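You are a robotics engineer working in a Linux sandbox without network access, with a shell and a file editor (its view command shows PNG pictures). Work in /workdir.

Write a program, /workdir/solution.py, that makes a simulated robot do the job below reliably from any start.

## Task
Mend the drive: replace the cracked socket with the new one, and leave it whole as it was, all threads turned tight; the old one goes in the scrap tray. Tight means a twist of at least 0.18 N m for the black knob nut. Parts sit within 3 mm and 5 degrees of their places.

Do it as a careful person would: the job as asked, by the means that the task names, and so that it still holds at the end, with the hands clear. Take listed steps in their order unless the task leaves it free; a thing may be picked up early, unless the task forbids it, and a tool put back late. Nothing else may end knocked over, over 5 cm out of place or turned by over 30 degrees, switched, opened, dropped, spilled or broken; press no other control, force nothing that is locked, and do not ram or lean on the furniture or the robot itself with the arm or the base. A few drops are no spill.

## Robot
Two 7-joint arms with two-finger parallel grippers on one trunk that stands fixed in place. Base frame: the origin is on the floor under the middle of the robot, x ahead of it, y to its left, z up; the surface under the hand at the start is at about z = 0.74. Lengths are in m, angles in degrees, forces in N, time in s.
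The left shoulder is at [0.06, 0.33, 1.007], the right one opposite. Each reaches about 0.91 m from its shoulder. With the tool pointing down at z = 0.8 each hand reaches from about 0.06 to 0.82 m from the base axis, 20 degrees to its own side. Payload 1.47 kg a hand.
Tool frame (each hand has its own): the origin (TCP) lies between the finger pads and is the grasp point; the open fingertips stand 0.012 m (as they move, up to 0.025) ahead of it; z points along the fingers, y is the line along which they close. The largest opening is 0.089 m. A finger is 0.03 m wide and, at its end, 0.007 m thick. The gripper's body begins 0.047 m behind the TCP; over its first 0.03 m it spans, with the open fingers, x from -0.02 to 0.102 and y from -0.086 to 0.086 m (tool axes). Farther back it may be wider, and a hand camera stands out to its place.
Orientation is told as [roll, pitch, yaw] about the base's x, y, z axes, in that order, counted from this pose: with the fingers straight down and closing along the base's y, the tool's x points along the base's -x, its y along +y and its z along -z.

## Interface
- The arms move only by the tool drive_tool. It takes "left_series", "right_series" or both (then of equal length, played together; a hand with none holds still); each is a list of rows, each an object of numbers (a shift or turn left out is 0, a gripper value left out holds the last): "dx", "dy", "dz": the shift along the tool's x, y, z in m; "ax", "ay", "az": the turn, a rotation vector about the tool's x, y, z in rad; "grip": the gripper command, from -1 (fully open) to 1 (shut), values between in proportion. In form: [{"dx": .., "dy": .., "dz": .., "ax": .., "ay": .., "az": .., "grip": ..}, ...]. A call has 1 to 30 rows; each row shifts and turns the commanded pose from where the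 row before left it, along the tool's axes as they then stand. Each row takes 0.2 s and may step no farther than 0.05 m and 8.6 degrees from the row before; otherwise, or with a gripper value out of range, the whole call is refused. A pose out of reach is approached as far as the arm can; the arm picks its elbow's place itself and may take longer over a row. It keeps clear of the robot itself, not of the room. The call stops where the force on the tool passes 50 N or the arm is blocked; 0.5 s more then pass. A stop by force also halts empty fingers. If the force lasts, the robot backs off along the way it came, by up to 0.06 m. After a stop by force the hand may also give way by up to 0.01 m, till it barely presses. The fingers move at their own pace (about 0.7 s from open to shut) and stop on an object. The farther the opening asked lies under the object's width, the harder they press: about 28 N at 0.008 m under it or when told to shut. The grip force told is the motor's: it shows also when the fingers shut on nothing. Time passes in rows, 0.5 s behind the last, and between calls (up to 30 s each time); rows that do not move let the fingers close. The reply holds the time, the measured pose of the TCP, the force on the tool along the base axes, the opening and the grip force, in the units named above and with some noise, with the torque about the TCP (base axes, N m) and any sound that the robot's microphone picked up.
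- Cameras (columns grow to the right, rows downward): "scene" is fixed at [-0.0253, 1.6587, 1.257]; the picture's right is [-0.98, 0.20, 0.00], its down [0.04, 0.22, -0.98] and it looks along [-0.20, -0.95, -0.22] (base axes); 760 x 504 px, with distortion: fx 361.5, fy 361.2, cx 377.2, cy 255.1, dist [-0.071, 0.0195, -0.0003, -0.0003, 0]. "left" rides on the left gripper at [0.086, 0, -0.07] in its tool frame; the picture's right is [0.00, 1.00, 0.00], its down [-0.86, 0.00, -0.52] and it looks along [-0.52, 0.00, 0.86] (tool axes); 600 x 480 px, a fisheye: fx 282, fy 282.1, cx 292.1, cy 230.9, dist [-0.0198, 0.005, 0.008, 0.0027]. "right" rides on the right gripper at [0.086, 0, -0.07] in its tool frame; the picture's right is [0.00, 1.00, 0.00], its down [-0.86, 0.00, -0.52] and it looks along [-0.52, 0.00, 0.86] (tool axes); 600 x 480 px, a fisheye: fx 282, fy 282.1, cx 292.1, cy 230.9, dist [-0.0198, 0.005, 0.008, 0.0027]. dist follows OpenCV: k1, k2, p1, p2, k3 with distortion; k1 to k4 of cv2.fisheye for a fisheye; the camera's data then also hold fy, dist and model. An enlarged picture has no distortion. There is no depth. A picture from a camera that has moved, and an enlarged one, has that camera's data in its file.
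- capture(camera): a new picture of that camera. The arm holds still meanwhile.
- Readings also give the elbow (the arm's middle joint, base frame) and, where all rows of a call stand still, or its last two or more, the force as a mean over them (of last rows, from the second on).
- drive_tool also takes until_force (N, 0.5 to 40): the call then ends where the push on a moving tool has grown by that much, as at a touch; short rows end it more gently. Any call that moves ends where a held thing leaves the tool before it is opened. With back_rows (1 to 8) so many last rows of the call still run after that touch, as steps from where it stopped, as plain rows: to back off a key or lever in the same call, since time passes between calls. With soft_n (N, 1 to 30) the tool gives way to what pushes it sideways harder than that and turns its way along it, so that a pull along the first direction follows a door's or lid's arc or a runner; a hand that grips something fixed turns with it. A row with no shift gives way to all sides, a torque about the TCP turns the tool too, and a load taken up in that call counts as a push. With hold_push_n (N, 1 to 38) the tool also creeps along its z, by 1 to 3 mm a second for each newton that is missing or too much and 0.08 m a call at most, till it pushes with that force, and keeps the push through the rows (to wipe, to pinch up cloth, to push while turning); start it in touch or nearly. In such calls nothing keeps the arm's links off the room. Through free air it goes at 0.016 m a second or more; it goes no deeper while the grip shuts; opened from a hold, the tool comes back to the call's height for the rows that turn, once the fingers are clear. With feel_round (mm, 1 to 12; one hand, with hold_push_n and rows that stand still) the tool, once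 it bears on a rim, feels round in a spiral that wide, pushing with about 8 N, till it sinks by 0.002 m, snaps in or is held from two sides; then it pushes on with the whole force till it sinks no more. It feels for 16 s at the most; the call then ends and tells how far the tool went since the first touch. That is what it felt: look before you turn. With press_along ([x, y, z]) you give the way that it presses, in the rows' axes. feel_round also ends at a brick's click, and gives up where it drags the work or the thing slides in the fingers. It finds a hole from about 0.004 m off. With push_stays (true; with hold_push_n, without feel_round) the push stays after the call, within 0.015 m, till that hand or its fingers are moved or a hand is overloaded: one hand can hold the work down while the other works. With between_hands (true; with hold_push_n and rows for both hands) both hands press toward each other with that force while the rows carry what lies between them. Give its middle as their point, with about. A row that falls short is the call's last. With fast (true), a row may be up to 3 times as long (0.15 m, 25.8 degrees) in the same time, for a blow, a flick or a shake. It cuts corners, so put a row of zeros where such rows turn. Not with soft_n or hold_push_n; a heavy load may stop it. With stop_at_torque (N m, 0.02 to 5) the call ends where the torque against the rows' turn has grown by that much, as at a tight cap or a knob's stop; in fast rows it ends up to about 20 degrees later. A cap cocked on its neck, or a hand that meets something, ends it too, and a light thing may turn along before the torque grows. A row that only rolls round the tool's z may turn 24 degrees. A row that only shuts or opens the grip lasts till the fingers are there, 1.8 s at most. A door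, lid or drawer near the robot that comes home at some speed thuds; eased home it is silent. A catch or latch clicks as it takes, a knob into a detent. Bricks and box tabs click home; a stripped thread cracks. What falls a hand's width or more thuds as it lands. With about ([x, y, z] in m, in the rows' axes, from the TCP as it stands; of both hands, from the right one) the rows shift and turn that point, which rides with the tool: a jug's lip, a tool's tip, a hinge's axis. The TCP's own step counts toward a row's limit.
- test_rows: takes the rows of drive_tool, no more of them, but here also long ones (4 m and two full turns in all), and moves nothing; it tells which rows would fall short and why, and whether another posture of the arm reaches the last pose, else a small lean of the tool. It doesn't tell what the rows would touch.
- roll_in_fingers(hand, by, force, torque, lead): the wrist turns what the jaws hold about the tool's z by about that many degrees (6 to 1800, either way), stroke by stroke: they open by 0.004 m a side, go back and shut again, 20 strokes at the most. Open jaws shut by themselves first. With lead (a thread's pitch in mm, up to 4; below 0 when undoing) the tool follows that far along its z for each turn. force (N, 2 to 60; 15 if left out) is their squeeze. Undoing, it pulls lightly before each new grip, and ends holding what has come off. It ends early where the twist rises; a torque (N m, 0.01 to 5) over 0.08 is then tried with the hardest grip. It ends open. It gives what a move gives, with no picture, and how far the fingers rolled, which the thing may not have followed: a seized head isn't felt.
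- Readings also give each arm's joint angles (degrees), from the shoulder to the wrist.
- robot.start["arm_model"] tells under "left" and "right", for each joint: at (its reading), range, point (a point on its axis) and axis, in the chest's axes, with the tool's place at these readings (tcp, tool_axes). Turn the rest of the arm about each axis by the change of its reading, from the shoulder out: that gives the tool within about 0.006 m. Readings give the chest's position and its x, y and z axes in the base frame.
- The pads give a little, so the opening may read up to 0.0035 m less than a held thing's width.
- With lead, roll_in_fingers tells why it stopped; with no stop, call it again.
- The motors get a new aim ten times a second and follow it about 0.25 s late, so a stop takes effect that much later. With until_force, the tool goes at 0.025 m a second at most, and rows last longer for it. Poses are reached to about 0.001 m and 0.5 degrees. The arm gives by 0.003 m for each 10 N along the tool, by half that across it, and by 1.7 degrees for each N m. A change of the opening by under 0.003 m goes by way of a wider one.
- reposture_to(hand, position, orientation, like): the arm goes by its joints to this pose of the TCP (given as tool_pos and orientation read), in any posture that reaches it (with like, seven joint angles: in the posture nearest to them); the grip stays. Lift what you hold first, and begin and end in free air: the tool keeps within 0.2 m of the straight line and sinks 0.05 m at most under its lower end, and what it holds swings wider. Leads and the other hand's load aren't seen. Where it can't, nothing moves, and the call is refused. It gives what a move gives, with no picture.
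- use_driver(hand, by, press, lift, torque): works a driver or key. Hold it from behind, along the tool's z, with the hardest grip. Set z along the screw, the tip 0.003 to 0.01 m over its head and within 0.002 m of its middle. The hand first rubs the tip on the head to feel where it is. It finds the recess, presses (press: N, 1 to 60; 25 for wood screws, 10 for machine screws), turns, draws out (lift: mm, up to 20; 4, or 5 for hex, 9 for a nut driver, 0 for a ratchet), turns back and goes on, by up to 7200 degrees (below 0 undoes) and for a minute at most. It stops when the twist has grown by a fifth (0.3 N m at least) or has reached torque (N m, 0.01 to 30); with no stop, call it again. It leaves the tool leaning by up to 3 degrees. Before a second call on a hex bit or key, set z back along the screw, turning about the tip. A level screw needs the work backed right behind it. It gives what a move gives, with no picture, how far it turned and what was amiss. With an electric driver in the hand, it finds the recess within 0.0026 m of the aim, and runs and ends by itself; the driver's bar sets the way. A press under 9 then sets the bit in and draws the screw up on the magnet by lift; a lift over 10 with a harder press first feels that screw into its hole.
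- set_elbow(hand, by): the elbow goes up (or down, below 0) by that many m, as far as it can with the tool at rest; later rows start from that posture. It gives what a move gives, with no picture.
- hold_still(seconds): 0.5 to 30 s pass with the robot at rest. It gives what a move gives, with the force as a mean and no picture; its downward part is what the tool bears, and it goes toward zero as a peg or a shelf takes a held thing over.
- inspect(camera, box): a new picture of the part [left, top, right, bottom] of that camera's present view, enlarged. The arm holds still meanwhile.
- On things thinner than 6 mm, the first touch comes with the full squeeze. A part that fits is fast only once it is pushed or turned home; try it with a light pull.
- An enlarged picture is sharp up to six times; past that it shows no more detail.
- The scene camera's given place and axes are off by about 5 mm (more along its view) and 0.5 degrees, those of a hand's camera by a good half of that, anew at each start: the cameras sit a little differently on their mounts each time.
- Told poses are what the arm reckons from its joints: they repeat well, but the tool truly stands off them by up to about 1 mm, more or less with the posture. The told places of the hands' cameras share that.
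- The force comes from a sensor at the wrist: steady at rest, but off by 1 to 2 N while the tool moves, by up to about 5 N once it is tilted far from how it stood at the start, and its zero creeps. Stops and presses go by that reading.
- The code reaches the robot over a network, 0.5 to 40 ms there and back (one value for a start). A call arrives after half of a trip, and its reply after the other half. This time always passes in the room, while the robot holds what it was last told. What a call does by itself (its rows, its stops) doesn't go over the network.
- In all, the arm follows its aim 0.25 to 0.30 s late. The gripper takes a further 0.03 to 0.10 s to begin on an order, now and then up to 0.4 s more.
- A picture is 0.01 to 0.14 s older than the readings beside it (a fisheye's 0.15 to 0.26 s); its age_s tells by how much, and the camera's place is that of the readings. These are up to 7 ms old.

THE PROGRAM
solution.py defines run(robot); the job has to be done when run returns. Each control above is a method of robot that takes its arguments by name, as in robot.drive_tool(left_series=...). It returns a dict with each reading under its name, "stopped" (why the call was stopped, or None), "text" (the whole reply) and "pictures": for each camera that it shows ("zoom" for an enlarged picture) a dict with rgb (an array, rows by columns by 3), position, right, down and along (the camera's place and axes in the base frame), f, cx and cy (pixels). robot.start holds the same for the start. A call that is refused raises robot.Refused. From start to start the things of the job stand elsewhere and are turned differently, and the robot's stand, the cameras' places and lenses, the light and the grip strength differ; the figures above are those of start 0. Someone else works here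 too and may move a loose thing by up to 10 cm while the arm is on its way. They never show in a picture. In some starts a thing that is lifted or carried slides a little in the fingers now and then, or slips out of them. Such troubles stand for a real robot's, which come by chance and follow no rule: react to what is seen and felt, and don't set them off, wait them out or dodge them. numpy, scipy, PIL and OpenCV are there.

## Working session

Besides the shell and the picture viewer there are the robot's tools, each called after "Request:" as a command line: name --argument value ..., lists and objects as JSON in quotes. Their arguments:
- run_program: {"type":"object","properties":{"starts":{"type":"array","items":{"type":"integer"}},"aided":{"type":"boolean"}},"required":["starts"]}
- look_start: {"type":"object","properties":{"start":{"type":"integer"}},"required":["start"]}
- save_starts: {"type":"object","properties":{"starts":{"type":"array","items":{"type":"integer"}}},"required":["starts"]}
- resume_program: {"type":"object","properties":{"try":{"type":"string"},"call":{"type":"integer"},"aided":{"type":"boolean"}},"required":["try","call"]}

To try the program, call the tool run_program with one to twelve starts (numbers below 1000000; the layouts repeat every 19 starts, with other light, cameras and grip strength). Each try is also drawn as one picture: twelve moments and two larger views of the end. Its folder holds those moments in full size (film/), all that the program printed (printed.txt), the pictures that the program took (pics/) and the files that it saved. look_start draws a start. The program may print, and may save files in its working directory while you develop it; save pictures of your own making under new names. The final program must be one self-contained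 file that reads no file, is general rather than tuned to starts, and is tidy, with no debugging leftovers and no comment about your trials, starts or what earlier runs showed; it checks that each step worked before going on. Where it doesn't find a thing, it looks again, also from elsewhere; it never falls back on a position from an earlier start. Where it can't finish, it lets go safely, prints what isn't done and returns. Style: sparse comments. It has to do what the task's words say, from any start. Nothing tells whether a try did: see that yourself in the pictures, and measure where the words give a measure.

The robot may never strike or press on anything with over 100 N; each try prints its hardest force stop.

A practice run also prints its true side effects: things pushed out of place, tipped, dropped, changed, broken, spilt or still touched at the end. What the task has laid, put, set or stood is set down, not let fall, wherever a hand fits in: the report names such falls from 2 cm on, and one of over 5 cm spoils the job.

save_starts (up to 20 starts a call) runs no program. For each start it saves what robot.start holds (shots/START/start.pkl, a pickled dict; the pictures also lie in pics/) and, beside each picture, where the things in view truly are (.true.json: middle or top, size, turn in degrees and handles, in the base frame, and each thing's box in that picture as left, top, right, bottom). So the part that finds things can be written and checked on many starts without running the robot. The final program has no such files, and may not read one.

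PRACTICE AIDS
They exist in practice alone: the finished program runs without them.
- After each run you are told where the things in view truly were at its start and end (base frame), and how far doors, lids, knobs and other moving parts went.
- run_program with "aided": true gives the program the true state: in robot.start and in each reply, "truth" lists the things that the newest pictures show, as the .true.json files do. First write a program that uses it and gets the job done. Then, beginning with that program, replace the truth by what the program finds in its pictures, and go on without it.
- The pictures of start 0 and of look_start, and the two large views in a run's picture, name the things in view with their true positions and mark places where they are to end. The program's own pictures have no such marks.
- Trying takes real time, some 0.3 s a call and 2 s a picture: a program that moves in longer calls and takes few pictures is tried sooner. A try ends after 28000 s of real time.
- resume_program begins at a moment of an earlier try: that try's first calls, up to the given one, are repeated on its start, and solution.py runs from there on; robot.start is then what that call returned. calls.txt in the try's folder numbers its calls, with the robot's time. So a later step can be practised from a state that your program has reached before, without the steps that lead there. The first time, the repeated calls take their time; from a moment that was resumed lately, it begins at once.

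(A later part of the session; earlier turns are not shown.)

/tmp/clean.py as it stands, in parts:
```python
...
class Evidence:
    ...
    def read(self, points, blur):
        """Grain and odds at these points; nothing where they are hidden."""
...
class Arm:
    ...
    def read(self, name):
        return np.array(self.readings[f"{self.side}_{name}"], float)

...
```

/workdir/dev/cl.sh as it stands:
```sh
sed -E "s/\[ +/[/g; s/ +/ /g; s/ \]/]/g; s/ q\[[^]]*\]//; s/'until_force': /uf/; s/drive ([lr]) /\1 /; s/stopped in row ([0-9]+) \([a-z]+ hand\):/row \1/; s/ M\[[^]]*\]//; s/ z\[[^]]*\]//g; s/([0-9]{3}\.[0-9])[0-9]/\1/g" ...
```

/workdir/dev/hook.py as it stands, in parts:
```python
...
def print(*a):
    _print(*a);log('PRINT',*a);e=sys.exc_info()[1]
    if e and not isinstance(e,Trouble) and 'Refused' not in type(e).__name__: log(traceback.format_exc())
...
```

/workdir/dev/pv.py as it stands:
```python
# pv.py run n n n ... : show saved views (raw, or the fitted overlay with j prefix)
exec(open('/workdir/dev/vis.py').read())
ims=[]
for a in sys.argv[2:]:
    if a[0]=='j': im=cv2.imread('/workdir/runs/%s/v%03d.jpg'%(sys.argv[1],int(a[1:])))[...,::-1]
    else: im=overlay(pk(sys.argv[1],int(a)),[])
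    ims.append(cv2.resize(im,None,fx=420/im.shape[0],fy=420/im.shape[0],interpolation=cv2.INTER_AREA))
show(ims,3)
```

```bash
cd /workdir; sed -n 618,660p runs/034_start144/log.txt | bash dev/cl.sh 230; echo ......; sed -n 880,908p runs/034_start144/log.txt | bash dev/cl.sh 230;
```

```text
 true {[0.657, 0.081, 0.805] y-65.0 t0} {[0.638, 0.104, 0.816] y-66.0 t0}
> carry spring pack (real 1487)
> pick left spring pack lean 5 w12 (real 1487)
 c484 l t917 n3 p[646.7 121.3 980.] o[0.1 -0.3 114.2] F[-0.1 0.3 -0.3] w69.6 
 c485 repos l t918 n0 p[543.4 -119. 979.9] o[-0.9 5.1 72.5] F[0.2 0.1 -0.2] w69.6 
 c486 l t919 n1 p[543.8 -118.5 979.9] o[-0.9 5.1 72.5] F[0.11 0.18 -0.08] w27.6 
 c487 l t921 n6 p[544.2 -118. 838.4] o[-0.8 5. 72.5] F[0. -0.1 -0.3] w27.6 
 fit [88] spring pack m0.76 [541.4 -127.3 741.1] y-107.5 t0.9 d[-1.63 -0.59 -0.09 0. -0. -0.12] | 
 true {[0.541, -0.127, 0.747] y-108.0 t180}
 c489 l t925 n16 {uf5.0} p[542.8 -125.3 769.7] o[-0.2 5.1 72.6] F[0.1 0.3 -0.3] w27.6 
 fit [89] spring pack m0.86 [541.3 -126.8 740.3] y-107.8 t0.1 d[-0.11 0.54 0.31 0.13 -0.03 -0.26] | 
 true {[0.541, -0.127, 0.747] y-108.0 t180}
 c491 l t926 n2 p[541.4 -125.3 767.6] o[-0.2 5.1 72.6] F[0.3 0.3 0.] w27.6 
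 c492 l t927 n1 p[541.6 -124.6 767.9] o[-0.1 4.6 72.6] F[0.11 0.23 0.15] w11.2 
 c493 l t929 n5 {uf15} p[541.7 -124.8 782.2] o[-0.1 4.6 72.6] F[0.3 0.2 -0.3] w11.2 
 fit [90] spring pack m0.88 [-0.21 -0.21 27.72] r[0.1 5. -179.4] d[-0.17 0.19 -0.27 0.02 -0.43 0.51] | 
 true {[0.541, -0.127, 0.761] y-107.0 t179}
 held True [-0.21 -0.21 27.72] r[0.1 5. -179.4] d[-0.17 0.19 -0.27 0.02 -0.43 0.51]
> install left spring pack (real 1510)
 c495 l t933 n11 p[630.6 40.1 915.1] o[0.2 4.9 115.3] F[0. 0.2 -0.4] w11.2 
 fit [91] spring pack m0.72 [-0.26 -0.02 27.83] r[0.1 5.2 -179.] d[-0.05 0.2 0.11 0.03 -0.13 0.39] | drive m0.79 [662.2 83.1 740.5] y-65.4 t0.2 d[-0.06 -0.03 0.17 0.01 0.02 -0.06] | 
 true {[0.632, 0.037, 0.894] y-65.0 t179} {[0.657, 0.081, 0.805] y-65.0 t0}
 held True [0.37 0.29 27.13] r[0.1 4.8 -179.1] d[0.58 0.5 -0.59 0.02 0.22 0.21]
 c497 l t936 n5 {uf5.0} p[629.8 40.6 900.6] o[0.2 4.9 115.2] F[-0.3 0.5 -0.1] w11.2 
 fit [92] spring pack m0.90 [0.01 0.28 26.59] r[0.1 5. -179.2] d[-0.36 -0. -0.54 -0. -0.18 -0.02] | drive m0.88 [662.3 83.4 740.6] y-65.3 t0.2 d[0.08 0.3 0.13 0.01 0.01 0.05] | 
 true {[0.631, 0.038, 0.88] y-65.0 t179} {[0.657, 0.081, 0.805] y-65.0 t0}
 held True [0.01 0.28 26.59] r[0.1 5. -179.2] d[-0.36 -0. -0.54 -0. -0.18 -0.02]
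> push_home left (real 1525)
 c499 l t940 n14 {uf8} p[629.6 40.9 885.] o[-0.2 5.2 115.7] F[-0.3 1. 0.7] w11.2 row 14 TOUCH 
 c500 l t943 n16 {uf12} p[629.6 40.9 885.] o[-0.2 5.1 115.7] F[-0.2 0.7 0.8] w11.2 row 11 TOUCH 
 c501 l t945 n5 {uf15} p[629.7 40.6 900.8] o[-0.2 5.2 115.7] F[0. 0.2 -0.5] w11.2 
 c502 l t946 n3 {uf5.0} p[629.6 40.6 900.6] o[-0.2 5.2 115.7] F[0.09 0.14 -0.55] w11.2 
 fit [93] spring pack m0.90 [0.23 0.27 26.75] r[0.1 5.1 -179.2] d[0.22 -0.01 0.15 -0. -0.11 -0.04] | drive m0.88 [662.3 83.31 740.7] y-65.4 t0.2 d[-0.02 -0.09 0.08 0.02 -0. -0.02] | 
 true {[0.631, 0.038, 0.88] y-64.0 t179} {[0.657, 0.081, 0.805] y-65.0 t0}
 held True [0.23 0.27 26.75] r[0.1 5.1 -179.2] d[0.22 -0.01 0.15 -0. -0.11 -0.04]
> push_home left (real 1541)
 c504 l t950 n14 {uf8} p[630. 40.7 884.8] o[0.1 5. 115.2] F[-2.4 1.6 5.9] w11.2 
 c505 l t953 n16 {uf12} p[629.9 40.9 884.8] o[-0.2 5.1 115.1] F[-0.9 0.9 1.2] w11.2 row 12 TOUCH 
 c506 l t955 n5 {uf15} p[630.5 40. 901.2] o[0.2 4.9 115.1] F[0.1 0.4 -0.3] w11.2 
PRINT spring pack: it does not snap in with this side up
> recover (real 1552)
 c507 l t956 n5 {uf15} p[630.2 40.1 915.6] o[0.2 4.8 115.1] F[0. 0.5 -0.3] w11.2 
> park left (real 1554)
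......
 c675 l t1267 n1 p[446.9 24. 767.7] o[0.2 -0.3 167.9] F[-0.08 0.13 0.35] w11.2 
 c676 l t1269 n5 {uf15} p[446.5 24.4 782.4] o[0.2 -0.3 167.9] F[0.1 0.3 -0.5] w11.2 
 fit [136] spring pack m0.87 [-0.23 -0.31 27.52] r[-0.3 0.5 -179.2] d[-0.12 0.37 -0.18 0.07 -0.82 0.74] | 
 true {[0.447, 0.025, 0.762] y-12.0 t1}
 held True [-0.23 -0.31 27.52] r[-0.3 0.5 -179.2] d[-0.12 0.37 -0.18 0.07 -0.82 0.74]
> install left spring pack (real 1999)
 c678 l t1273 n11 p[630.4 37.9 916.] o[0.1 0.6 115.7] F[0.1 0.2 -0.4] w11.2 
 fit [137] spring pack m0.76 [-0.28 -0.17 27.36] r[-0.3 0.6 -179.] d[-0.05 0.13 -0.16 0.03 -0.05 0.16] | drive m0.81 [662.5 83.04 741.3] y-65.4 t0.2 d[0.01 -0.15 0.02 -0. -0.01 0.] | 
 true {[0.631, 0.037, 0.896] y-64.0 t1} {[0.657, 0.081, 0.805] y-65.0 t0}
 held True [2.33 0.19 28.58] r[-0.4 -5.4 -178.8] d[2.56 0.5 1.06 0.06 5.88 0.36]
 c680 l t1276 n6 {uf5.0} p[631.6 37.1 904.1] o[0.2 -5.7 115.7] F[-0.1 0.3 -0.1] w11.2 
 fit [138] spring pack m0.71 [2.22 0.19 28.57] r[-0.4 -5.5 -178.8] d[-0.11 -0. -0.01 0. 0.14 0.] | drive m0.89 [662.6 82.89 741.5] y-65.4 t0.2 d[0.07 -0.15 0.18 -0. 0.01 0.01] | 
 true {[0.631, 0.038, 0.884] y-64.0 t6} {[0.657, 0.081, 0.805] y-65.0 t0}
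 held True [0.42 0.29 30.2] r[-0.4 -4.8 -179.] d[-1.91 0.1 1.61 -0.03 -0.59 -0.19]
 c682 l t1278 n2 p[631.9 35.6 903.9] o[0.4 -4.4 115.7] F[0.1 0.5 -0.4] w11.2 
> push_home left (real 2016)
 c683 l t1282 n14 {uf8} p[631.8 37. 887.2] o[0.2 -4.8 115.4] F[-1.5 1.5 3.3] w11.2 
 c684 l t1284 n16 {uf12} p[631.8 37.3 886.9] o[0.2 -4.5 115.3] F[-0.5 1.2 1.1] w11.2 row 10 TOUCH 
 c685 l t1286 n5 {uf15} p[631.7 36.8 904.9] o[0.4 -5.1 115.3] F[0.1 0.7 -0.3] w11.2 
 c686 l t1287 n3 {uf5.0} p[632.5 35.9 904.8] o[0.2 -4.5 115.9] F[0.2 0.11 -0.58] w11.2 
 fit [139] spring pack m0.76 [-0. 0.29 30.1] r[-0.4 -4.6 -179.1] d[-0.42 -0.01 -0.09 0. -0.15 -0.05] | drive m0.88 [662.8 82.99 741.6] y-65.4 t0.2 d[0.28 0.1 0.12 0. 0. 0.02] | 
 true {[0.632, 0.037, 0.884] y-64.0 t4} {[0.657, 0.081, 0.805] y-65.0 t0}
 held True [-0. 0.29 30.1] r[-0.4 -4.6 -179.1] d[-0.42 -0.01 -0.09 0. -0.15 -0.05]
> push_home left (real 2031)
 c688 l t1292 n14 {uf8} p[632.4 36.6 891.3] o[0.2 -4.7 115.3] F[-0.2 1.1 0.3] w11.2 row 14 TOUCH 
 c689 l t1294 n16 {uf12} p[632.6 36.8 891.2] o[0.1 -4.4 115.1] F[-0.5 1.3 1.] w11.2 row 10 TOUCH 
 c690 l t1295 n4 {uf15} p[632.7 36.3 905.] o[0.2 -4.9 115.2] F[0.1 0.4 -0.1] w11.2 
PRINT spring pack: it does not snap in with this side up
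> recover (real 2041)
```

```bash
cd /workdir; python3 dev/pv.py 034_start144 92 137 138 139; sed -n 1,241p src/d_view.py
```

```text
# ---------------------------------------------------------------- pictures

def tip_reach(width):
    """How far the fingertips stand ahead of the TCP at an opening."""
    return np.sqrt(0.055 ** 2 - ((width - 0.017) / 2) ** 2) - 0.0298


@lru_cache(None)
def hand_shape(opening_mm, whole=False):
    half, tip = opening_mm / 2, tip_reach(opening_mm * MM) / MM
    solids = [box(-20, 20, -50, 50, -77, -47, drawn=False), box(-38, 38, -52, 52, -260, -66, drawn=False)]
    if whole:
        solids += [box(20, 108, -28, 28, -130, -52, drawn=False), box(-58, -20, -19, 19, -120, -79, drawn=False),
                   box(-9, 9, -57 - 0.7 * half, 57 + 0.7 * half, -85, -55, drawn=False)]
    for side in (1, -1):
        def ring(inner, outer, z, x=15.5):
            return level(rectangle(-x, x, side * inner, side * outer), z)
        solids += [Solid(ring(half, half + 7.5, tip), ring(half, half + 7.5, tip - 16), drawn=False),
                   Solid(ring(half, half + 12, tip - 15), ring(half, half + 12, tip - 33), drawn=False),
                   Solid(ring(half, half + 22, tip - 30, 19), ring(half, half + 26, tip - 45, 19), drawn=False),
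                   Solid(ring(half, half + 26, tip - 45, 19), ring(12, 52 + half * 0.75, -62, 20), drawn=False)]
    return Shape(solids)


def sample(image, pixels):
    pixels = np.asarray(pixels, np.float32)
    count = pixels.size // 2
    padded = np.zeros((count // 1024 * 1024 + 1024, 2), np.float32)
    padded[:count] = pixels.reshape(-1, 2)
    values = cv2.remap(image, padded.reshape(-1, 1024, 2), None, cv2.INTER_LINEAR, borderMode=cv2.BORDER_REPLICATE)
    return values.reshape(-1, *image.shape[2:])[:count].reshape(*pixels.shape[:-1], *image.shape[2:])


def grain_of(tone):
    """Where edges run and which way, as a vector at twice their angle."""
    dx, dy = (cv2.Sobel(tone, cv2.CV_32F, 1 - k, k) / 8 for k in (0, 1))
    xx, yy, xy = (dx * dx).sum(2), (dy * dy).sum(2), (dx * dy).sum(2)
    return np.dstack([yy - xx, -2 * xy]) / (xx + yy + 60)[..., None]


def agreement(grain, x, y):
    """How well edges that run along (x, y) fit the grain."""
    return grain[..., 0] * (x * x - y * y) + grain[..., 1] * 2 * x * y


def across(along):
    return np.stack([-along[..., 1], along[..., 0]], -1)


class View:
    """One picture from a hand camera, with the tool's pose and opening at that moment."""

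    def __init__(self, picture, tool, width, mount):
        self.picture, self.tool, self.mount = picture, tool, mount
        self.hand = hand_shape(round(width / MM))
        axes = np.array([picture["right"], picture["down"], picture["along"]]).T
        self.told = inv(tool) @ pose(picture["position"], Rotation.from_matrix(axes).as_matrix())
        self.rgb = np.asarray(picture["rgb"], np.float32)
        self.tone = cv2.GaussianBlur(np.sqrt(self.rgb + 6) * 16, (0, 0), 0.8)

    @property
    def camera(self):
        return self.tool @ nudged(self.told, self.mount)

    def pixels(self, seen):
        """Pixels of points given in the camera's own axes."""
        p = self.picture
        if p.get("model") == "fisheye":
            off = np.hypot(seen[..., 0], seen[..., 1]) + 1e-12
            angle = np.arctan2(off, seen[..., 2])
            bent = angle * np.polyval([*p["dist"][::-1], 1], np.minimum(angle, 1.4) ** 2)
            plane = seen[..., :2] * (bent / off)[..., None]
        else:
            plane = seen[..., :2] / np.maximum(seen[..., 2:], 1e-4)
        return plane * [p["f"], p.get("fy", p["f"])] + [p["cx"], p["cy"]]

    def project(self, points):
        return self.pixels(apply(inv(self.camera), points))

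    def scale(self, points):
        """Pixels to the millimetre at these points."""
        return self.picture["f"] * MM / np.linalg.norm(points - self.camera[:3, 3], axis=-1).mean()

    def covers(self, pixels, margin=3):
        p, (height, width) = self.picture, self.rgb.shape[:2]
        inside = ((pixels >= margin) & (pixels < np.array([width, height]) - margin - 1)).all(-1)
        if p.get("model") == "fisheye":
            inside &= np.linalg.norm(pixels - [p["cx"], p["cy"]], axis=-1) < 1.04 * p["f"]
        return inside

    def shows(self, points, bodies=()):
        """Which of the points are in the picture, with neither the hand nor one of the bodies in the way."""
        index, eye = np.flatnonzero(self.covers(self.project(points))), self.camera[:3, 3]
        for shape, T in [(self.hand, self.tool)] + [(body.shape, body.world(self.tool)) for body in bodies]:
            local, local_eye = apply(inv(T), points[index]), apply(inv(T), eye)
            index = index[np.all([solid.entry(local_eye, local) >= 1 for solid in shape.solids], axis=0)]
        return np.isin(np.arange(len(points)), index)

    def outline(self, body, bodies):
        """The body's visible edge samples, in its own frame: points and tangents."""
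        T, shape = body.world(self.tool), body.shape
        index = shape.facing(apply(inv(T), self.camera[:3, 3]))
        index = index[self.shows(apply(T, shape.points[index]), bodies)]
        return shape.points[index], shape.tangents[index]

    def colour(self, body, bodies):
        """What share of the body, as far as it shows, has the right colour."""
        points = apply(body.world(self.tool), body.shape.filling)
        pixels = self.project(points[self.shows(points, [other for other in bodies if other is not body])])
        return np.max([sample(self.tints[tint], pixels) for tint in body.tints], 0).mean() if len(pixels) > 5 else 1.0

    def strokes(self, points, tangents):
        """Pixels of edge samples, their directions there, and their weights: foreshortened edges count less."""
        pixels = self.project(points)
        along = self.project(points + tangents * 0.1 * MM) - pixels
        return pixels, unit(along), np.minimum(1, np.linalg.norm(along, axis=-1) * 10 / self.scale(points))

    def edges_near(self, pixels, along, reach):
        """For each pixel, the offsets across its direction of the strongest edges there (inf for none)."""
        steps = np.arange(-reach - 2, reach + 2.01, 0.5)
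        line = pixels[:, None] + across(along)[:, None] * steps[:, None]
        strips = [sample(self.tone, line + along[:, None] * shift) for shift in (-2, 0, 2)]
        slope = sum(strip[:, 2:] - strip[:, :-2] for strip in strips) / 3
        strength = np.linalg.norm(slope, axis=2)
        sideways = np.linalg.norm(strips[2] - strips[0], axis=2)[:, 1:-1] / 4
        before, here, after = strength[:, :-2], strength[:, 1:-1], strength[:, 2:]
        peak = (here > before) & (here >= after) & (here > 3.0) & (sideways[:, 1:-1] < 0.4 * here)
        peak &= here > 0.3 * cv2.dilate(here, np.ones((1, 13)))
        offsets = steps[2:-2] + 0.25 * (before - after) / np.minimum(before - 2 * here + after, -1e-6)
        best = np.argsort(np.where(peak, -here, 0), axis=1)[:, :4]
        return np.where(np.take_along_axis(peak, best, 1), np.take_along_axis(offsets, best, 1), np.inf)

    @cached_property
    def grain(self):
        return grain_of(self.tone)

    @cached_property
    def tints(self):
        """How much each pixel looks like each kind of thing, judged against the green bench."""
        red, green, blue = np.log(cv2.GaussianBlur(self.rgb, (0, 0), 1.0) + 4).transpose(2, 0, 1)
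        hues = np.dstack([green - (red + blue) / 2, red - blue, (red + green + blue) / 3])
        plain = hues[(np.abs(hues[..., 1]) < 0.4) & (hues[..., 2] > 3.8)]
        bench = np.median(plain[plain[:, 0] > np.percentile(plain[:, 0], 93) - 0.07], 0)
        greener, warmer, brighter = (hues - bench).transpose(2, 0, 1).astype(np.float32)
        off = np.hypot(np.maximum(-greener / 0.09, greener / 0.2), warmer / 0.3)
        other = np.maximum(ramp(off, 0.75, 1.15), ramp(brighter, -1.0, -1.4))
        reddish = ramp(greener, -0.22, -0.32) * ramp(warmer, 0.2, 0.4)
        orange = ramp(warmer, 0.6, 0.9) * ramp(greener, -0.4, -0.3)
        black = ramp(brighter, -0.8, -1.4) * ramp(np.abs(warmer), 0.4, 0.25)
        return {"other": other, "red": reddish, "orange": orange, "black": black,
                "dull": other * (1 - np.maximum(reddish, orange)),
                "grey": np.maximum(black, other * ramp(warmer, -0.22, -0.12) * ramp(warmer, 0.3, 0.15)),
                "blue": ramp(warmer, -0.45, -0.65),
                "brown": ramp(warmer, 0.1, 0.3) * ramp(warmer, 1.3, 1.1) * (1 - reddish),
                "cream": np.maximum(other * ramp(warmer, -0.03, 0.05), ramp(warmer, 0.1, 0.2)) * ramp(warmer, 1.0, 0.7)}


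class Body:
    """A shape at a pose T, in the base frame or, while it is held, in the tool frame."""

    def __init__(self, name, shape, T, tints, folds=(1, 1)):
        self.name, self.shape, self.T, self.tints, self.folds = name, shape, T, tints.split(), folds
        self.held, self.lost, self.match = False, False, 0.0

    def world(self, tool):
        return tool @ self.T if self.held else self.T

    def corners(self, grown=1.0):
        return apply(self.T, self.shape.middle + grown * (self.shape.corners - self.shape.middle))

    def twin(self, roll, yaw=0):
        R = turn(UP, yaw) @ turn(X, roll)
        return pose(self.shape.middle - R @ self.shape.middle, R)

    def twins(self):
        """The turns after which the body looks the same; its folds tell how many there are round its x and its z."""
        return [self.twin(*angles) for angles in product(*(range(0, 360, 360 // fold) for fold in self.folds))]

    def rests(self):
        """The different ways in which the body can lie, as rotations; upright comes first."""
        downs = [-UP]
        for down in self.shape.footings:
            if all(angle_between(twin[:3, :3] @ down, other) > 24 for twin in self.twins() for other in downs):
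                downs.append(down)
        return [laying(down) for down in downs]


def fit(views, doubts, others=(), reaches=(4.0, 2.0, 1.0), calibrate=False):
    """Move bodies, and if asked the camera's mount, until their edges lie on those in the pictures.

    doubts tells for each body how far it may be off. Each reach is the search distance of one round,
    in millimetres. Afterwards a body's match tells what share of its visible edges was found,
    less something for a wrong colour.
    """
    free, mount = list(doubts), views[0].mount
    bodies = free + [body for body in others if body not in doubts]
    stiffness = np.concatenate([*doubts.values(), spread(4, 0.5) * (1 if calibrate else 1e-4)]) ** -2.0
    priors, first_mount = [body.T for body in free], mount.copy()
    for reach in reaches:
        groups = []
        for view, (k, body) in product(views, enumerate(free)):
            points, tangents = view.outline(body, bodies)
            if len(points) >= 5:
                T = body.world(view.tool)
                pixels, along, weights = view.strokes(apply(T, points), tangents @ T[:3, :3].T)
                scale, normals = view.scale(apply(T, points)), across(along)
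                span = max(2.0, reach * scale)
                found = view.edges_near(pixels, along, np.ceil(span)) + (pixels * normals).sum(1)[:, None]
                groups.append((view, k, points, normals, weights, found, span, scale))
        for width in (1.6, 1.1, 0.8, 0.65, 0.55, 0.55):
            errors = np.concatenate([*map(twist_between, priors, [body.T for body in free]), mount - first_mount])
            H, g = np.diag(stiffness), -errors * stiffness
            tally = np.zeros((len(free), 2))
            for view, k, points, normals, weights, found, span, scale in groups:
                body, camera, axes = free[k], view.camera, view.tool[:3, :3]
                T = body.world(view.tool)
                world = apply(T, points)
                seen = apply(inv(camera), world)
                pixels = view.pixels(seen)
                misses = np.clip(found - (pixels * normals).sum(1)[:, None], -1e3, 1e3)
                miss = misses[np.arange(len(misses)), np.abs(misses).argmin(1)]
                tally[k] += weights @ (np.abs(miss) < max(1.0, 0.45 * scale)), weights.sum()
                trust = weights * np.maximum(0, 1 - (miss / max(1.5, width * span)) ** 2) ** 2 / max(3, 2 * scale) ** 2
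                slope = np.stack([((view.pixels(seen + step) - pixels) * normals).sum(1) / 1e-6
                                  for step in np.eye(3) * 1e-6], 1) @ camera[:3, :3].T
                J = np.zeros((len(miss), len(stiffness)))
                J[:, 6 * k:6 * k + 6] = np.hstack([part @ axes if body.held else part
                                                   for part in (slope, np.cross(world - T[:3, 3], slope))])
                J[:, -6:] = -np.hstack([slope @ axes, np.cross(world - camera[:3, 3], slope) @ axes])
                H += J.T @ (J * trust[:, None])
                g += J.T @ (miss * trust)
            step = np.linalg.solve(H, g)
            for k, body in enumerate(free):
                body.T = nudged(body.T, step[6 * k:6 * k + 6])
                body.match = tally[k, 0] / max(tally[k, 1], 25)
            if calibrate:
                mount += step[-6:]
    for body in free:
        body.match -= 0.6 * max(0, 0.6 - np.mean([view.colour(body, bodies) for view in views]))
```

View /tmp/m.png

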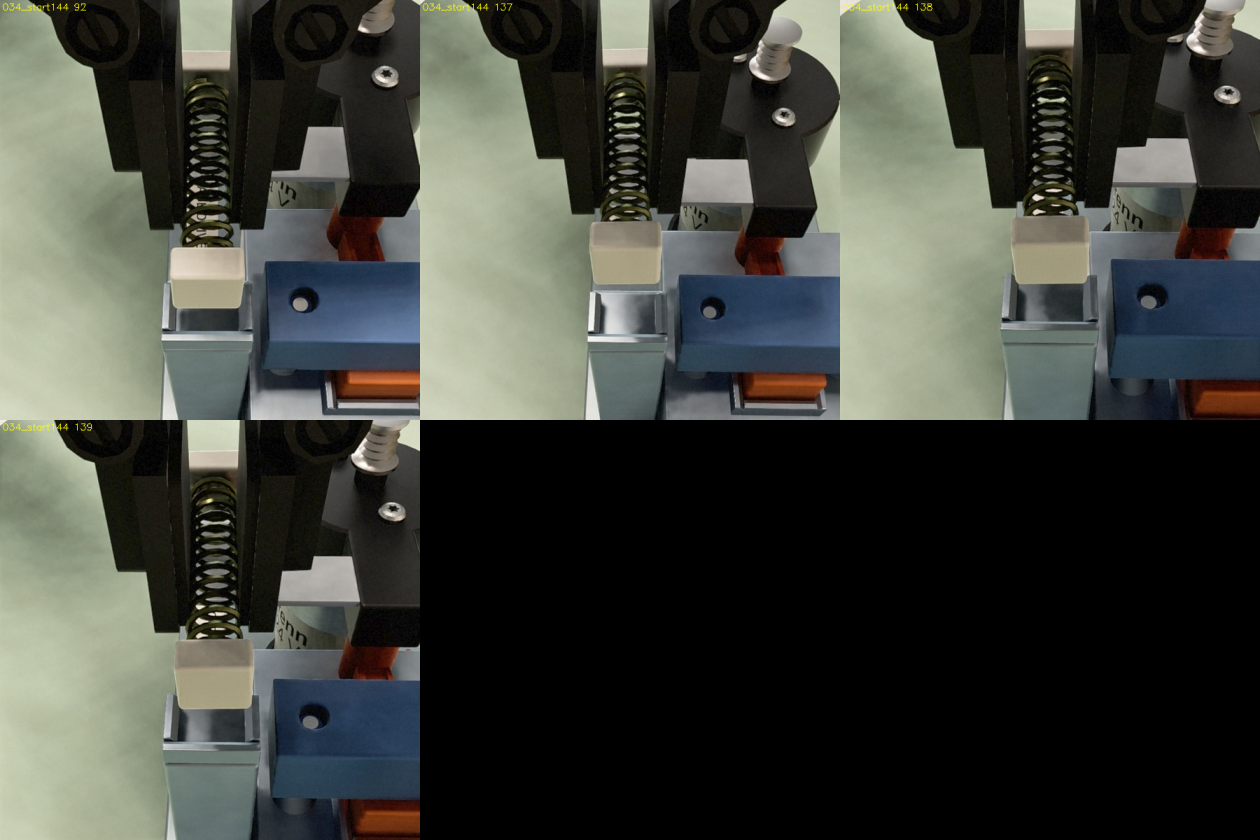

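```bash
cd /workdir; cat dev/t18.py | head -40; cat > dev/t30.py <<'EOF'
import re,glob,numpy as np
rows=[]
for f in sorted(glob.glob('/workdir/runs/0[23]*/log.txt')):
    L=open(f).read().split('\n')
    for i,l in enumerate(L):
        if l.startswith('  held'):
            j=i-1
            while not L[j].startswith('  fit'): j-=1
            m=re.match(r'  fit \[(\d+)\] (.*?) m([\d.-]+) \[(.*?)\] r\[(.*?)\]',L[j])
            h=re.match(r'  held (\w+) \[(.*?)\] r\[(.*?)\] d\[(.*?)\]',l)
            if not m or not h: continue
            p0=np.array(m[4].split(),float);r0=np.array(m[5].split(),float);p1=np.array(h[2].split(),float);r1=np.array(h[3].split(),float)
            dr=np.abs((r1-r0+180)%360-180).max();dp=np.linalg.norm(p1-p0)
            rows.append((f.split('/')[3],int(m[1]),m[2],float(m[3]),h[1],dp,dr,h[4],L[j+1][:90] if 'true' in L[j+1] else ''))
from collections import Counter
print(Counter(r[2] for r in rows))
print(Counter(r[2] for r in rows if r[5]>1.2 or r[6]>2.5))
for r in rows:
    if r[2]=='spring pack' and (r[5]>1.2 or r[6]>2.5): print(r[0],r[1],'m%.2f'%r[3],r[4],'dp%.1f dr%.1f'%r[5:7],' '.join(r[7].split()),r[8])
EOF
python3 dev/t30.py
```

```text
# plannability of located poses in a forced-drop run: t18.py run locnumber
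__name__='x';exec(open('/workdir/dev/t7.py').read());exec(open('/workdir/dev/t11.py').read().split('def scene',1)[1].join(['def scene','']))
for run,n in zip(sys.argv[1::2],sys.argv[2::2]):
    d=pickle.load(open(f'/workdir/runs/{run}/loc{int(n):03d}.pk','rb'));d['first']=int(n)
    V,L=shot(int(run.split('start')[1])%19);R.start=V[0].d;J=Job(R);pp,dr,others=scene(run,d,{});dr.shape=whole();J.bench=BenchMap([pk(run,k,pk(run,5).mount) for k in (1,2,3,4)],others);J.drive.T=d['drive'];J.tray.T=d['tray'];J.tray.lost=False
    for p,(n,T,fixed,lost,off) in zip(J.parts,d['parts']): p.T,p.fixed,p.lost,p.offset=T,fixed,lost,off
    part=[p for p in J.parts if p.name==d['name']][0];J.set_fixed(part,False);part.lost=False;out=[]
    go(J,part,J.seat_places,out);print(run,*out,sep=' | ')
Counter({'spring pack': 540, 'second knob nut': 276, 'first knob nut': 265, 'guard': 264, 'keeper': 181, 'motor': 179, 'new socket': 142, 'cracked socket': 103})
Counter({'spring pack': 50, 'second knob nut': 23, 'first knob nut': 20, 'cracked socket': 12, 'guard': 6, 'motor': 5, 'keeper': 4, 'new socket': 4})
024_start123 23 m0.70 True dp5.5 dr3.9 -1.67 0.2 5.25 0.03 3.71 -0.42      true {[0.595, 0.477, 0.778] y-172.0 t0 z[0.771, 0.785]}
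026_start127 12 m0.54 True dp1.7 dr2.8 -2.21 0.54 0.67 -0.02 -2.74 0.46      true {[0.521, 0.145, 0.762] y-81.0 t0 z[0.755, 0.769]}
026_start127 13 m0.45 True dp0.5 dr3.7 0.85 0.41 -0.16 -0.07 4.01 0.09      true {[0.506, 0.189, 0.985] y-51.0 t94 z[0.977, 0.993]}
026_start127 35 m0.49 True dp0.7 dr5.0 0.19 -0.11 0.93 -0.03 5.19 -0.28      true {[0.521, 0.249, 0.986] y-36.0 t176 z[0.978, 0.993]}
026_start9 126 m0.72 True dp0.9 dr2.8 -0.02 0.27 2.51 -0.04 2.68 0.1      true {[0.506, 0.44, 0.988] y8.0 t70 z[0.979, 0.997]}
026_start9 141 m0.74 True dp2.5 dr1.1 -1.68 -0.75 1.47 -0.08 -1.34 0.59      true {[0.551, 0.235, 0.886] y-113.0 t91 z[0.879, 0.893]}
026_start9 146 m0.76 True dp0.6 dr3.0 -0.55 0.56 0.54 -0.07 3.24 0.11      true {[0.478, 0.324, 0.763] y-171.0 t90 z[0.756, 0.77]}
026_start9 178 m0.45 True dp2.1 dr14.3 -0.59 1.99 -0.61 -14.31 -1.93 0.22      true {[0.549, 0.234, 0.914] y-112.0 t13 z[0.904, 0.923]} {[0.599, 0.245, 0.805] y-112
027_start127 24 m0.58 True dp2.8 dr10.8 0.98 -1.1 -2.57 10.77 1.93 0.46      true {[0.607, 0.101, 0.912] y70.0 t7 z[0.904, 0.92]} {[0.656, 0.112, 0.805] y-110.0 t
027_start127 25 m0.76 True dp1.4 dr1.4 -1.08 -0.05 1.05 -1.14 -1.6 -0.14      true {[0.52, 0.16, 0.802] y11.0 t4 z[0.794, 0.81]}
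027_start127 54 m0.81 True dp1.4 dr4.5 -1.14 -0.38 1.04 4.52 -0.65 0.01      true {[0.52, 0.146, 0.811] y99.0 t2 z[0.804, 0.818]}
027_start9 13 m0.68 True dp1.4 dr7.4 -0.02 1.23 -0.41 -7.39 -0.4 0.28      true {[0.551, 0.235, 0.913] y-112.0 t10 z[0.904, 0.922]} {[0.599, 0.245, 0.805] y-112
027_start9 36 m0.82 True dp0.6 dr3.1 -0.5 0.6 -0.27 -3.16 -0.36 0.31      true {[0.475, 0.325, 0.83] y9.0 t5 z[0.823, 0.838]}
028_start121 111 m0.71 True dp2.3 dr5.5 0.35 -0.58 2.05 5.32 5.58 0.4      true {[0.531, 0.201, 0.881] y-150.0 t1 z[0.874, 0.889]} {[0.573, 0.18, 0.805] y-151.0
028_start121 112 m0.73 True dp2.1 dr4.8 -1.13 0.74 1.86 -4.77 -0.97 0.65      true {[0.531, 0.201, 0.884] y-150.0 t7 z[0.874, 0.894]} {[0.573, 0.18, 0.805] y-151.0
028_start121 120 m0.66 True dp2.9 dr5.0 -0.55 1.07 2.41 0.14 4.96 1.17      true {[0.629, 0.055, 0.762] y-179.0 t2 z[0.755, 0.77]}
028_start121 123 m0.78 True dp1.4 dr5.0 -0.65 -1.06 0.86 4.94 -0. 0.11      true {[0.531, 0.202, 0.883] y-151.0 t4 z[0.874, 0.892]} {[0.573, 0.18, 0.805] y-151.0
028_start130 160 m0.71 True dp1.0 dr6.7 -1.4 -0.05 -0.13 6.68 -0.77 0.11      true {[0.473, 0.318, 0.779] y-154.0 t173 z[0.771, 0.788]}
028_start130 182 m0.71 True dp7.7 dr2.5 -4.11 0.83 6.43 0.09 2.37 0.87      true {[0.473, 0.316, 0.762] y-153.0 t179 z[0.755, 0.769]}
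028_start130 185 m0.77 True dp2.4 dr1.2 1.83 0.41 -2.21 -0. 1.43 -0.77      true {[0.484, 0.171, 0.888] y-126.0 t177 z[0.88, 0.897]} {[0.532, 0.165, 0.805] y-126
028_start130 197 m0.51 True dp2.0 dr13.5 -0.37 1.74 0.25 -13.48 -0.78 -0.9      true {[0.483, 0.168, 0.896] y-125.0 t167 z[0.887, 0.904]} {[0.532, 0.165, 0.805] y-12
028_start130 265 m0.80 True dp5.4 dr3.8 -2.54 0.09 4.37 0.04 3.5 -0.1      true {[0.468, 0.3, 0.802] y-125.0 t179 z[0.794, 0.809]}
029_start123 22 m0.57 True dp5.2 dr8.5 -1.88 -0.57 4.41 8.44 4.19 -0.18      true {[0.55, 0.235, 0.887] y-112.0 t9 z[0.879, 0.895]}
029_start133 98 m0.80 True dp2.4 dr1.1 1.24 -0.31 -1.97 -0.01 1.01 0.04      true {[0.486, 0.129, 0.768] y-39.0 t13 z[0.755, 0.782]}
029_start133 99 m0.19 True dp2.1 dr9.3 -0.63 -1.01 1.33 5.79 9.62 -2.32      true {[0.513, 0.092, 0.895] y-100.0 t12 z[0.882, 0.907]} {[0.563, 0.118, 0.805] y-99.
029_start134 120 m0.74 True dp1.0 dr5.6 -1.1 0.92 -0.41 -5.62 -1.42 0.54      true {[0.561, 0.069, 0.763] y119.0 t171 z[0.755, 0.771]}
029_start134 122 m0.75 True dp1.0 dr3.4 0.73 0.48 -0.58 -3.43 0.47 -0.7      true {[0.488, 0.245, 0.882] y-133.0 t174 z[0.874, 0.89]} {[0.536, 0.237, 0.805] y-133
029_start134 143 m0.81 True dp1.3 dr0.7 0.68 -0.09 -1.35 -0.02 0.43 -0.04      true {[0.553, 0.047, 0.776] y167.0 t90 z[0.769, 0.783]}
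033_start201 23 m0.49 True dp1.9 dr9.3 0.01 1.26 -1.7 -9.27 -0.39 0.33      true {[0.521, 0.069, 0.817] y-36.0 t11 z[0.809, 0.825]}
034_start140 130 m0.68 True dp2.8 dr5.1 -0.54 0.34 2.99 -0.03 5.18 0.85      true {[0.642, 0.061, 0.777] y178.0 t90 z[0.77, 0.785]}
034_start140 135 m0.68 True dp1.8 dr5.5 0.48 -0.15 1.15 1.2 5.61 0.03      true {[0.642, 0.062, 0.778] y179.0 t90 z[0.771, 0.786]}
034_start140 145 m0.59 True dp3.0 dr10.2 -0.3 -0.96 2.06 10.23 5.66 0.71      true {[0.641, 0.062, 0.778] y179.0 t81 z[0.77, 0.786]}
034_start140 175 m0.59 True dp0.2 dr2.7 -0.04 0.07 -0.07 -0.1 2.82 -0.02      true {[0.656, 0.026, 0.988] y137.0 t5 z[0.98, 0.995]}
034_start141 72 m0.76 True dp3.8 dr1.7 2.63 0.32 -2.92 -0.03 1.41 -0.78      true {[0.608, 0.188, 0.895] y-41.0 t1 z[0.888, 0.903]} {[0.614, 0.237, 0.805] y-41.0 
034_start142 157 m0.69 True dp1.0 dr3.3 -0.5 1.24 -0.57 0. 3.56 0.25      true {[0.595, 0.502, 0.989] y-172.0 t25 z[0.98, 0.999]}
034_start144 30 m0.84 True dp1.4 dr0.5 0.34 -0.02 -1.75 -0.03 0.4 0.39      true {[0.63, 0.039, 0.886] y-66.0 t0 z[0.879, 0.893]}
034_start144 101 m0.52 True dp1.7 dr0.7 -1.23 1.26 0.85 0.05 -0.75 0.34      true {[0.457, 0.035, 0.762] y-35.0 t180 z[0.755, 0.769]}
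034_start144 137 m0.76 True dp2.9 dr6.0 2.56 0.5 1.06 0.06 5.88 0.36      true {[0.631, 0.037, 0.896] y-64.0 t1 z[0.888, 0.903]} {[0.657, 0.081, 0.805] y-65.0 
034_start144 138 m0.71 True dp2.4 dr0.7 -1.91 0.1 1.61 -0.03 -0.59 -0.19      true {[0.631, 0.038, 0.884] y-64.0 t6 z[0.873, 0.894]} {[0.657, 0.081, 0.805] y-65.0 
034_start144 140 m0.73 True dp1.8 dr1.2 -1.48 -0.09 1.74 0.03 -0.54 -0.04      true {[0.458, 0.034, 0.909] y-35.0 t4 z[0.9, 0.918]}
034_start144 147 m0.82 True dp1.3 dr0.6 0.81 0.49 -1.11 0.01 0.51 0.22      true {[0.457, 0.033, 0.762] y-35.0 t0 z[0.755, 0.769]}
034_start144 176 m0.45 True dp0.5 dr4.1 -0.23 0.65 0.38 -0.04 4.12 -0.1      true {[0.445, 0.025, 0.984] y-9.0 t178 z[0.976, 0.992]}
034_start144 190 m0.70 True dp2.5 dr6.1 -0.16 -0.16 2.52 0. 7.63 0.33      true {[0.632, 0.037, 0.883] y-65.0 t176 z[0.874, 0.892]} {[0.657, 0.081, 0.805] y-65.
034_start144 203 m0.58 True dp0.9 dr5.5 -1.41 0.3 0.05 5.51 -0.81 1.89      true {[0.442, 0.205, 0.763] y-45.0 t0 z[0.756, 0.77]}
034_start144 215 m0.38 True dp1.4 dr1.7 -1.13 0.84 1.27 0.04 2.06 0.05      true {[0.445, 0.025, 0.985] y-19.0 t91 z[0.977, 0.992]}
034_start144 225 m0.70 True dp5.1 dr3.7 -2.15 0.92 4.59 0.14 3.45 1.57      true {[0.447, 0.027, 0.762] y-20.0 t90 z[0.755, 0.769]}
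034_start144 228 m0.77 True dp1.3 dr1.0 0.42 -0.01 -1.11 0.01 2.63 -0.28      true {[0.632, 0.035, 0.887] y-64.0 t91 z[0.88, 0.894]} {[0.657, 0.081, 0.805] y-65.0 
034_start144 241 m0.78 True dp1.3 dr0.4 0.09 0.38 -1.39 0.03 0.11 0.62      true {[0.449, 0.216, 0.762] y-46.0 t0 z[0.755, 0.769]}
034_start145 81 m0.56 True dp2.5 dr13.0 1.04 -1.31 0.79 12.91 5.65 0.96      true {[0.499, 0.136, 0.895] y-122.0 t10 z[0.887, 0.903]} {[0.548, 0.136, 0.805] y-122
034_start150 112 m0.66 True dp1.0 dr3.0 0.31 0.05 -1.29 3.08 0.38 0.77      true {[0.595, -0.054, 0.762] y-32.0 t0 z[0.755, 0.769]}
```

```bash
cd /workdir; cat dev/t11.py | head -30; cat dev/t7.py | head -20; sed -n 1,70p src/e_find.py
```

```text
exec(open('/workdir/dev/vis.py').read())
exec(open('/workdir/src/g_parts.py').read())
def scene(run,d,known):
    parts=drive_parts();frame=frame_shape()
    for p,(n,T,fixed,lost,off) in zip(parts,d['parts']):
        p.T,p.fixed,p.lost,p.offset=T,fixed,lost,off
        if n in known and n!=d['name']: p.T,p.lost=known[n],False
    drive=Body('drive',joined([(frame,np.eye(4))]+[(p.shape,p.seat@p.offset) for p in parts if p.fixed]),d['drive'],'dull')
    for p in parts:
        if p.name in known and p.name!=d['name'] and 'nut' not in p.name:
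            tr=pickle.load(open(f"/workdir/runs/{run}/v{d['first']+4:03d}.pk",'rb'))['truth'];tr=tr if isinstance(tr,list) else tr['things']
            for t in tr:
                if p.name.split()[0] in t['name'] and 'centre' in t: p.T=shifted(p.T,t['centre']-apply(p.T,p.shape.middle))
    part=[p for p in parts if p.name==d['name']][0]
    return part,drive,[drive,Body('tray',tray_shape(),d['tray'],'red',2)]+[p for p in parts if not p.fixed and not p.lost and p is not part]
def benchmap(run,d,C={}):
    if run not in C:
        part,drive,others=scene(run,d,{});drive.shape=whole();C[run]=BenchMap([pk(run,n,pk(run,5).mount) for n in (1,2,3,4)],others)
    return C[run]
def benchmap0(run,d):
    f=f'/tmp/bench_{run}.pk'
    if not os.path.exists(f):
        part,drive,others=scene(run,d,{});drive.shape=whole()
        pickle.dump(BenchMap([pk(run,n,pk(run,5).mount) for n in (1,2,3,4)],others),open(f,'wb'))
    return pickle.load(open(f,'rb'))
def err(part,T,t): return 1e3*np.linalg.norm(apply(T,part.shape.middle)-t['centre']),0 if 'spring' in part.name else tilt_of(T)-t['tilt']
if __name__=='__main__':
  ims=[]
  for s in sys.argv[1:]:
    run='017_start'+s;known={};bench=None
exec(open('/workdir/dev/vis.py').read())
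for f in ['f_arm','g_parts','h_scene','i_job']: exec(compile(open(f'/workdir/src/{f}.py').read(),f,'exec'))
class R:
    Refused=KeyError
def setup(i):
    V,L=shot(i);R.start=V[0].d;J=Job(R)
    V=[a.wide for a in J.arms];J.drive.T=L['drive frame'];J.main=J.arms[0]
    J.new.T=L['new socket'];J.new.lost=False;find(V,J.tray,[J.drive],np.array([.55,0,0]),.5,.25);J.tray.lost=False
    J.bench=BenchMap(V,J.bodies());return J
def fake(arm,T):
    arm.readings.update({arm.side+'_tool_pos':T[:3,3],arm.side+'_orientation':Rotation.from_matrix(T[:3,:3]@DOWN).as_euler('xyz',degrees=True)})
def go(J,p,places,out):
    if p.fixed: J.set_fixed(p,False)
    for k in range(5):
        if not places and J.on_bench(p): return
        arm,h=(places and J.plan(p,places)) or J.plan(p) or (None,None)
        if arm is None:
            p.lost=True;t=time.time();ways=list(islice(J.presses(p),40))
            got=next(((s,a,T) for s in J.slides(p) for a,T in ways if J.can_press(a,shifted(T,s),p)),None) if ways else None;p.lost=False
            if got is None: out.append(p.name+' FAIL ways %d'%len(ways));return
# ---------------------------------------------------------------- finding things

def twists(*ranges):
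    """A grid of twists. Each range is (axis 0 to 5, half its width, step), in millimetres or degrees."""
    steps = [np.arange(-round(half / step), round(half / step) + 1) * step for _, half, step in ranges]
    grid = np.zeros((np.prod([len(values) for values in steps]), 6))
    grid[:, [axis for axis, *_ in ranges]] = list(product(*steps))
    return grid * spread(1, 1)


def sweep(views, body, others, grid, blur, pivot=None):
    """Move the body by that twist of the grid which lays its outline best on the edges in the pictures."""
    pivot = apply(body.T, body.shape.middle) if pivot is None else pivot
    turns = Rotation.from_rotvec(grid[:, 3:]).as_matrix()
    turned, origins = turns @ body.T[:3, :3], turns @ (body.T[:3, 3] - pivot) + pivot + grid[:, :3]
    scores = np.zeros(len(grid))
    for view in views:
        points, tangents = view.outline(body, [body, *others])
        if len(points) < 5:
            continue
        some = slice(None, None, 1 + len(points) // 200)
        parent = view.tool if body.held else np.eye(4)
        places = apply(parent, points[some] @ turned.transpose(0, 2, 1) + origins[:, None])
        pixels, along, weights = view.strokes(places, tangents[some] @ (parent[:3, :3] @ turned).transpose(0, 2, 1))
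        grain = sample(cv2.GaussianBlur(view.grain, (0, 0), max(0.5, blur * view.scale(places))), pixels)
        scores += (weights * agreement(grain, along[..., 0], along[..., 1])).sum(1) * some.step
    poses = [pose(origins[k], turned[k]) for k in np.argsort(1e-6 * np.linalg.norm(grid, axis=1) - scores)[:40]]
    body.T = poses[0]
    return poses


def layer(views, tint, xs, ys, z, bodies=()):
    """How much each cell of a level grid has the tint in every view that shows it; nan if none does."""
    cells = np.stack([*np.meshgrid(xs, ys, indexing="ij"), np.full((len(xs), len(ys)), z)], -1).reshape(-1, 3)
    values = np.full(len(cells), np.nan, np.float32)
    for view in views:
        shown = view.shows(cells, bodies)
        values[shown] = np.fmin(values[shown], sample(view.tints[tint], view.project(cells[shown])))
    return values.reshape(len(xs), len(ys))


def top_and_rim(shape, cell):
    """Points on the upper faces of a shape, and points on the ground just round it."""
    steps = np.arange(-shape.radius - 0.02, shape.radius + 0.02, cell)
    xy = np.stack(np.meshgrid(steps, steps), -1).reshape(-1, 2) + shape.middle[:2]
    tops, drawn = np.full(len(xy), -1.0), np.zeros(len(xy), bool)
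    for solid in shape.solids:
        rising = solid.normals[:, 2] > 0.01
        z = ((solid.offsets - xy @ solid.normals[:, :2].T)[:, rising] / solid.normals[rising, 2]).min(1)
        higher = (solid.distance(np.c_[xy, z]) < 1e-6) & (z > tops)
        tops[higher], drawn[higher] = z[higher], solid.drawn
    away = cv2.distanceTransform((tops < 0).astype(np.uint8).reshape(len(steps), -1), cv2.DIST_L2, 3).ravel() * cell
    top, rim = np.c_[xy, tops][drawn], level(xy[(away > 0.008) & (away < 0.019)], 0)
    shuffle = np.random.default_rng(0).permutation
    return shuffle(top)[:60], shuffle(rim)[:40]


def likely_poses(views, body, others, centre, radius):
    """The upright poses near centre at which the body's colour fills its outline and stops there, best first."""
    cell = float(np.clip(body.shape.radius / 16, 0.002, 0.006))
    pad, half = int((1.5 * body.shape.radius + 0.03) / cell), int(radius / cell)
    xs, ys = centre[:2, None] + np.arange(-half - pad, half + pad + 1) * cell

    @lru_cache(None)
    def tinted(height):
        return np.nan_to_num(layer(views, body.tints[0], xs, ys, BENCH + height, others), nan=0.3)

    def mean_under(points):
        corners = np.round(points[:, :2] / cell).astype(int) + pad
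        return sum(tinted(round(z / 0.008) * 0.008)[i:i + 2 * half + 1, j:j + 2 * half + 1]
```

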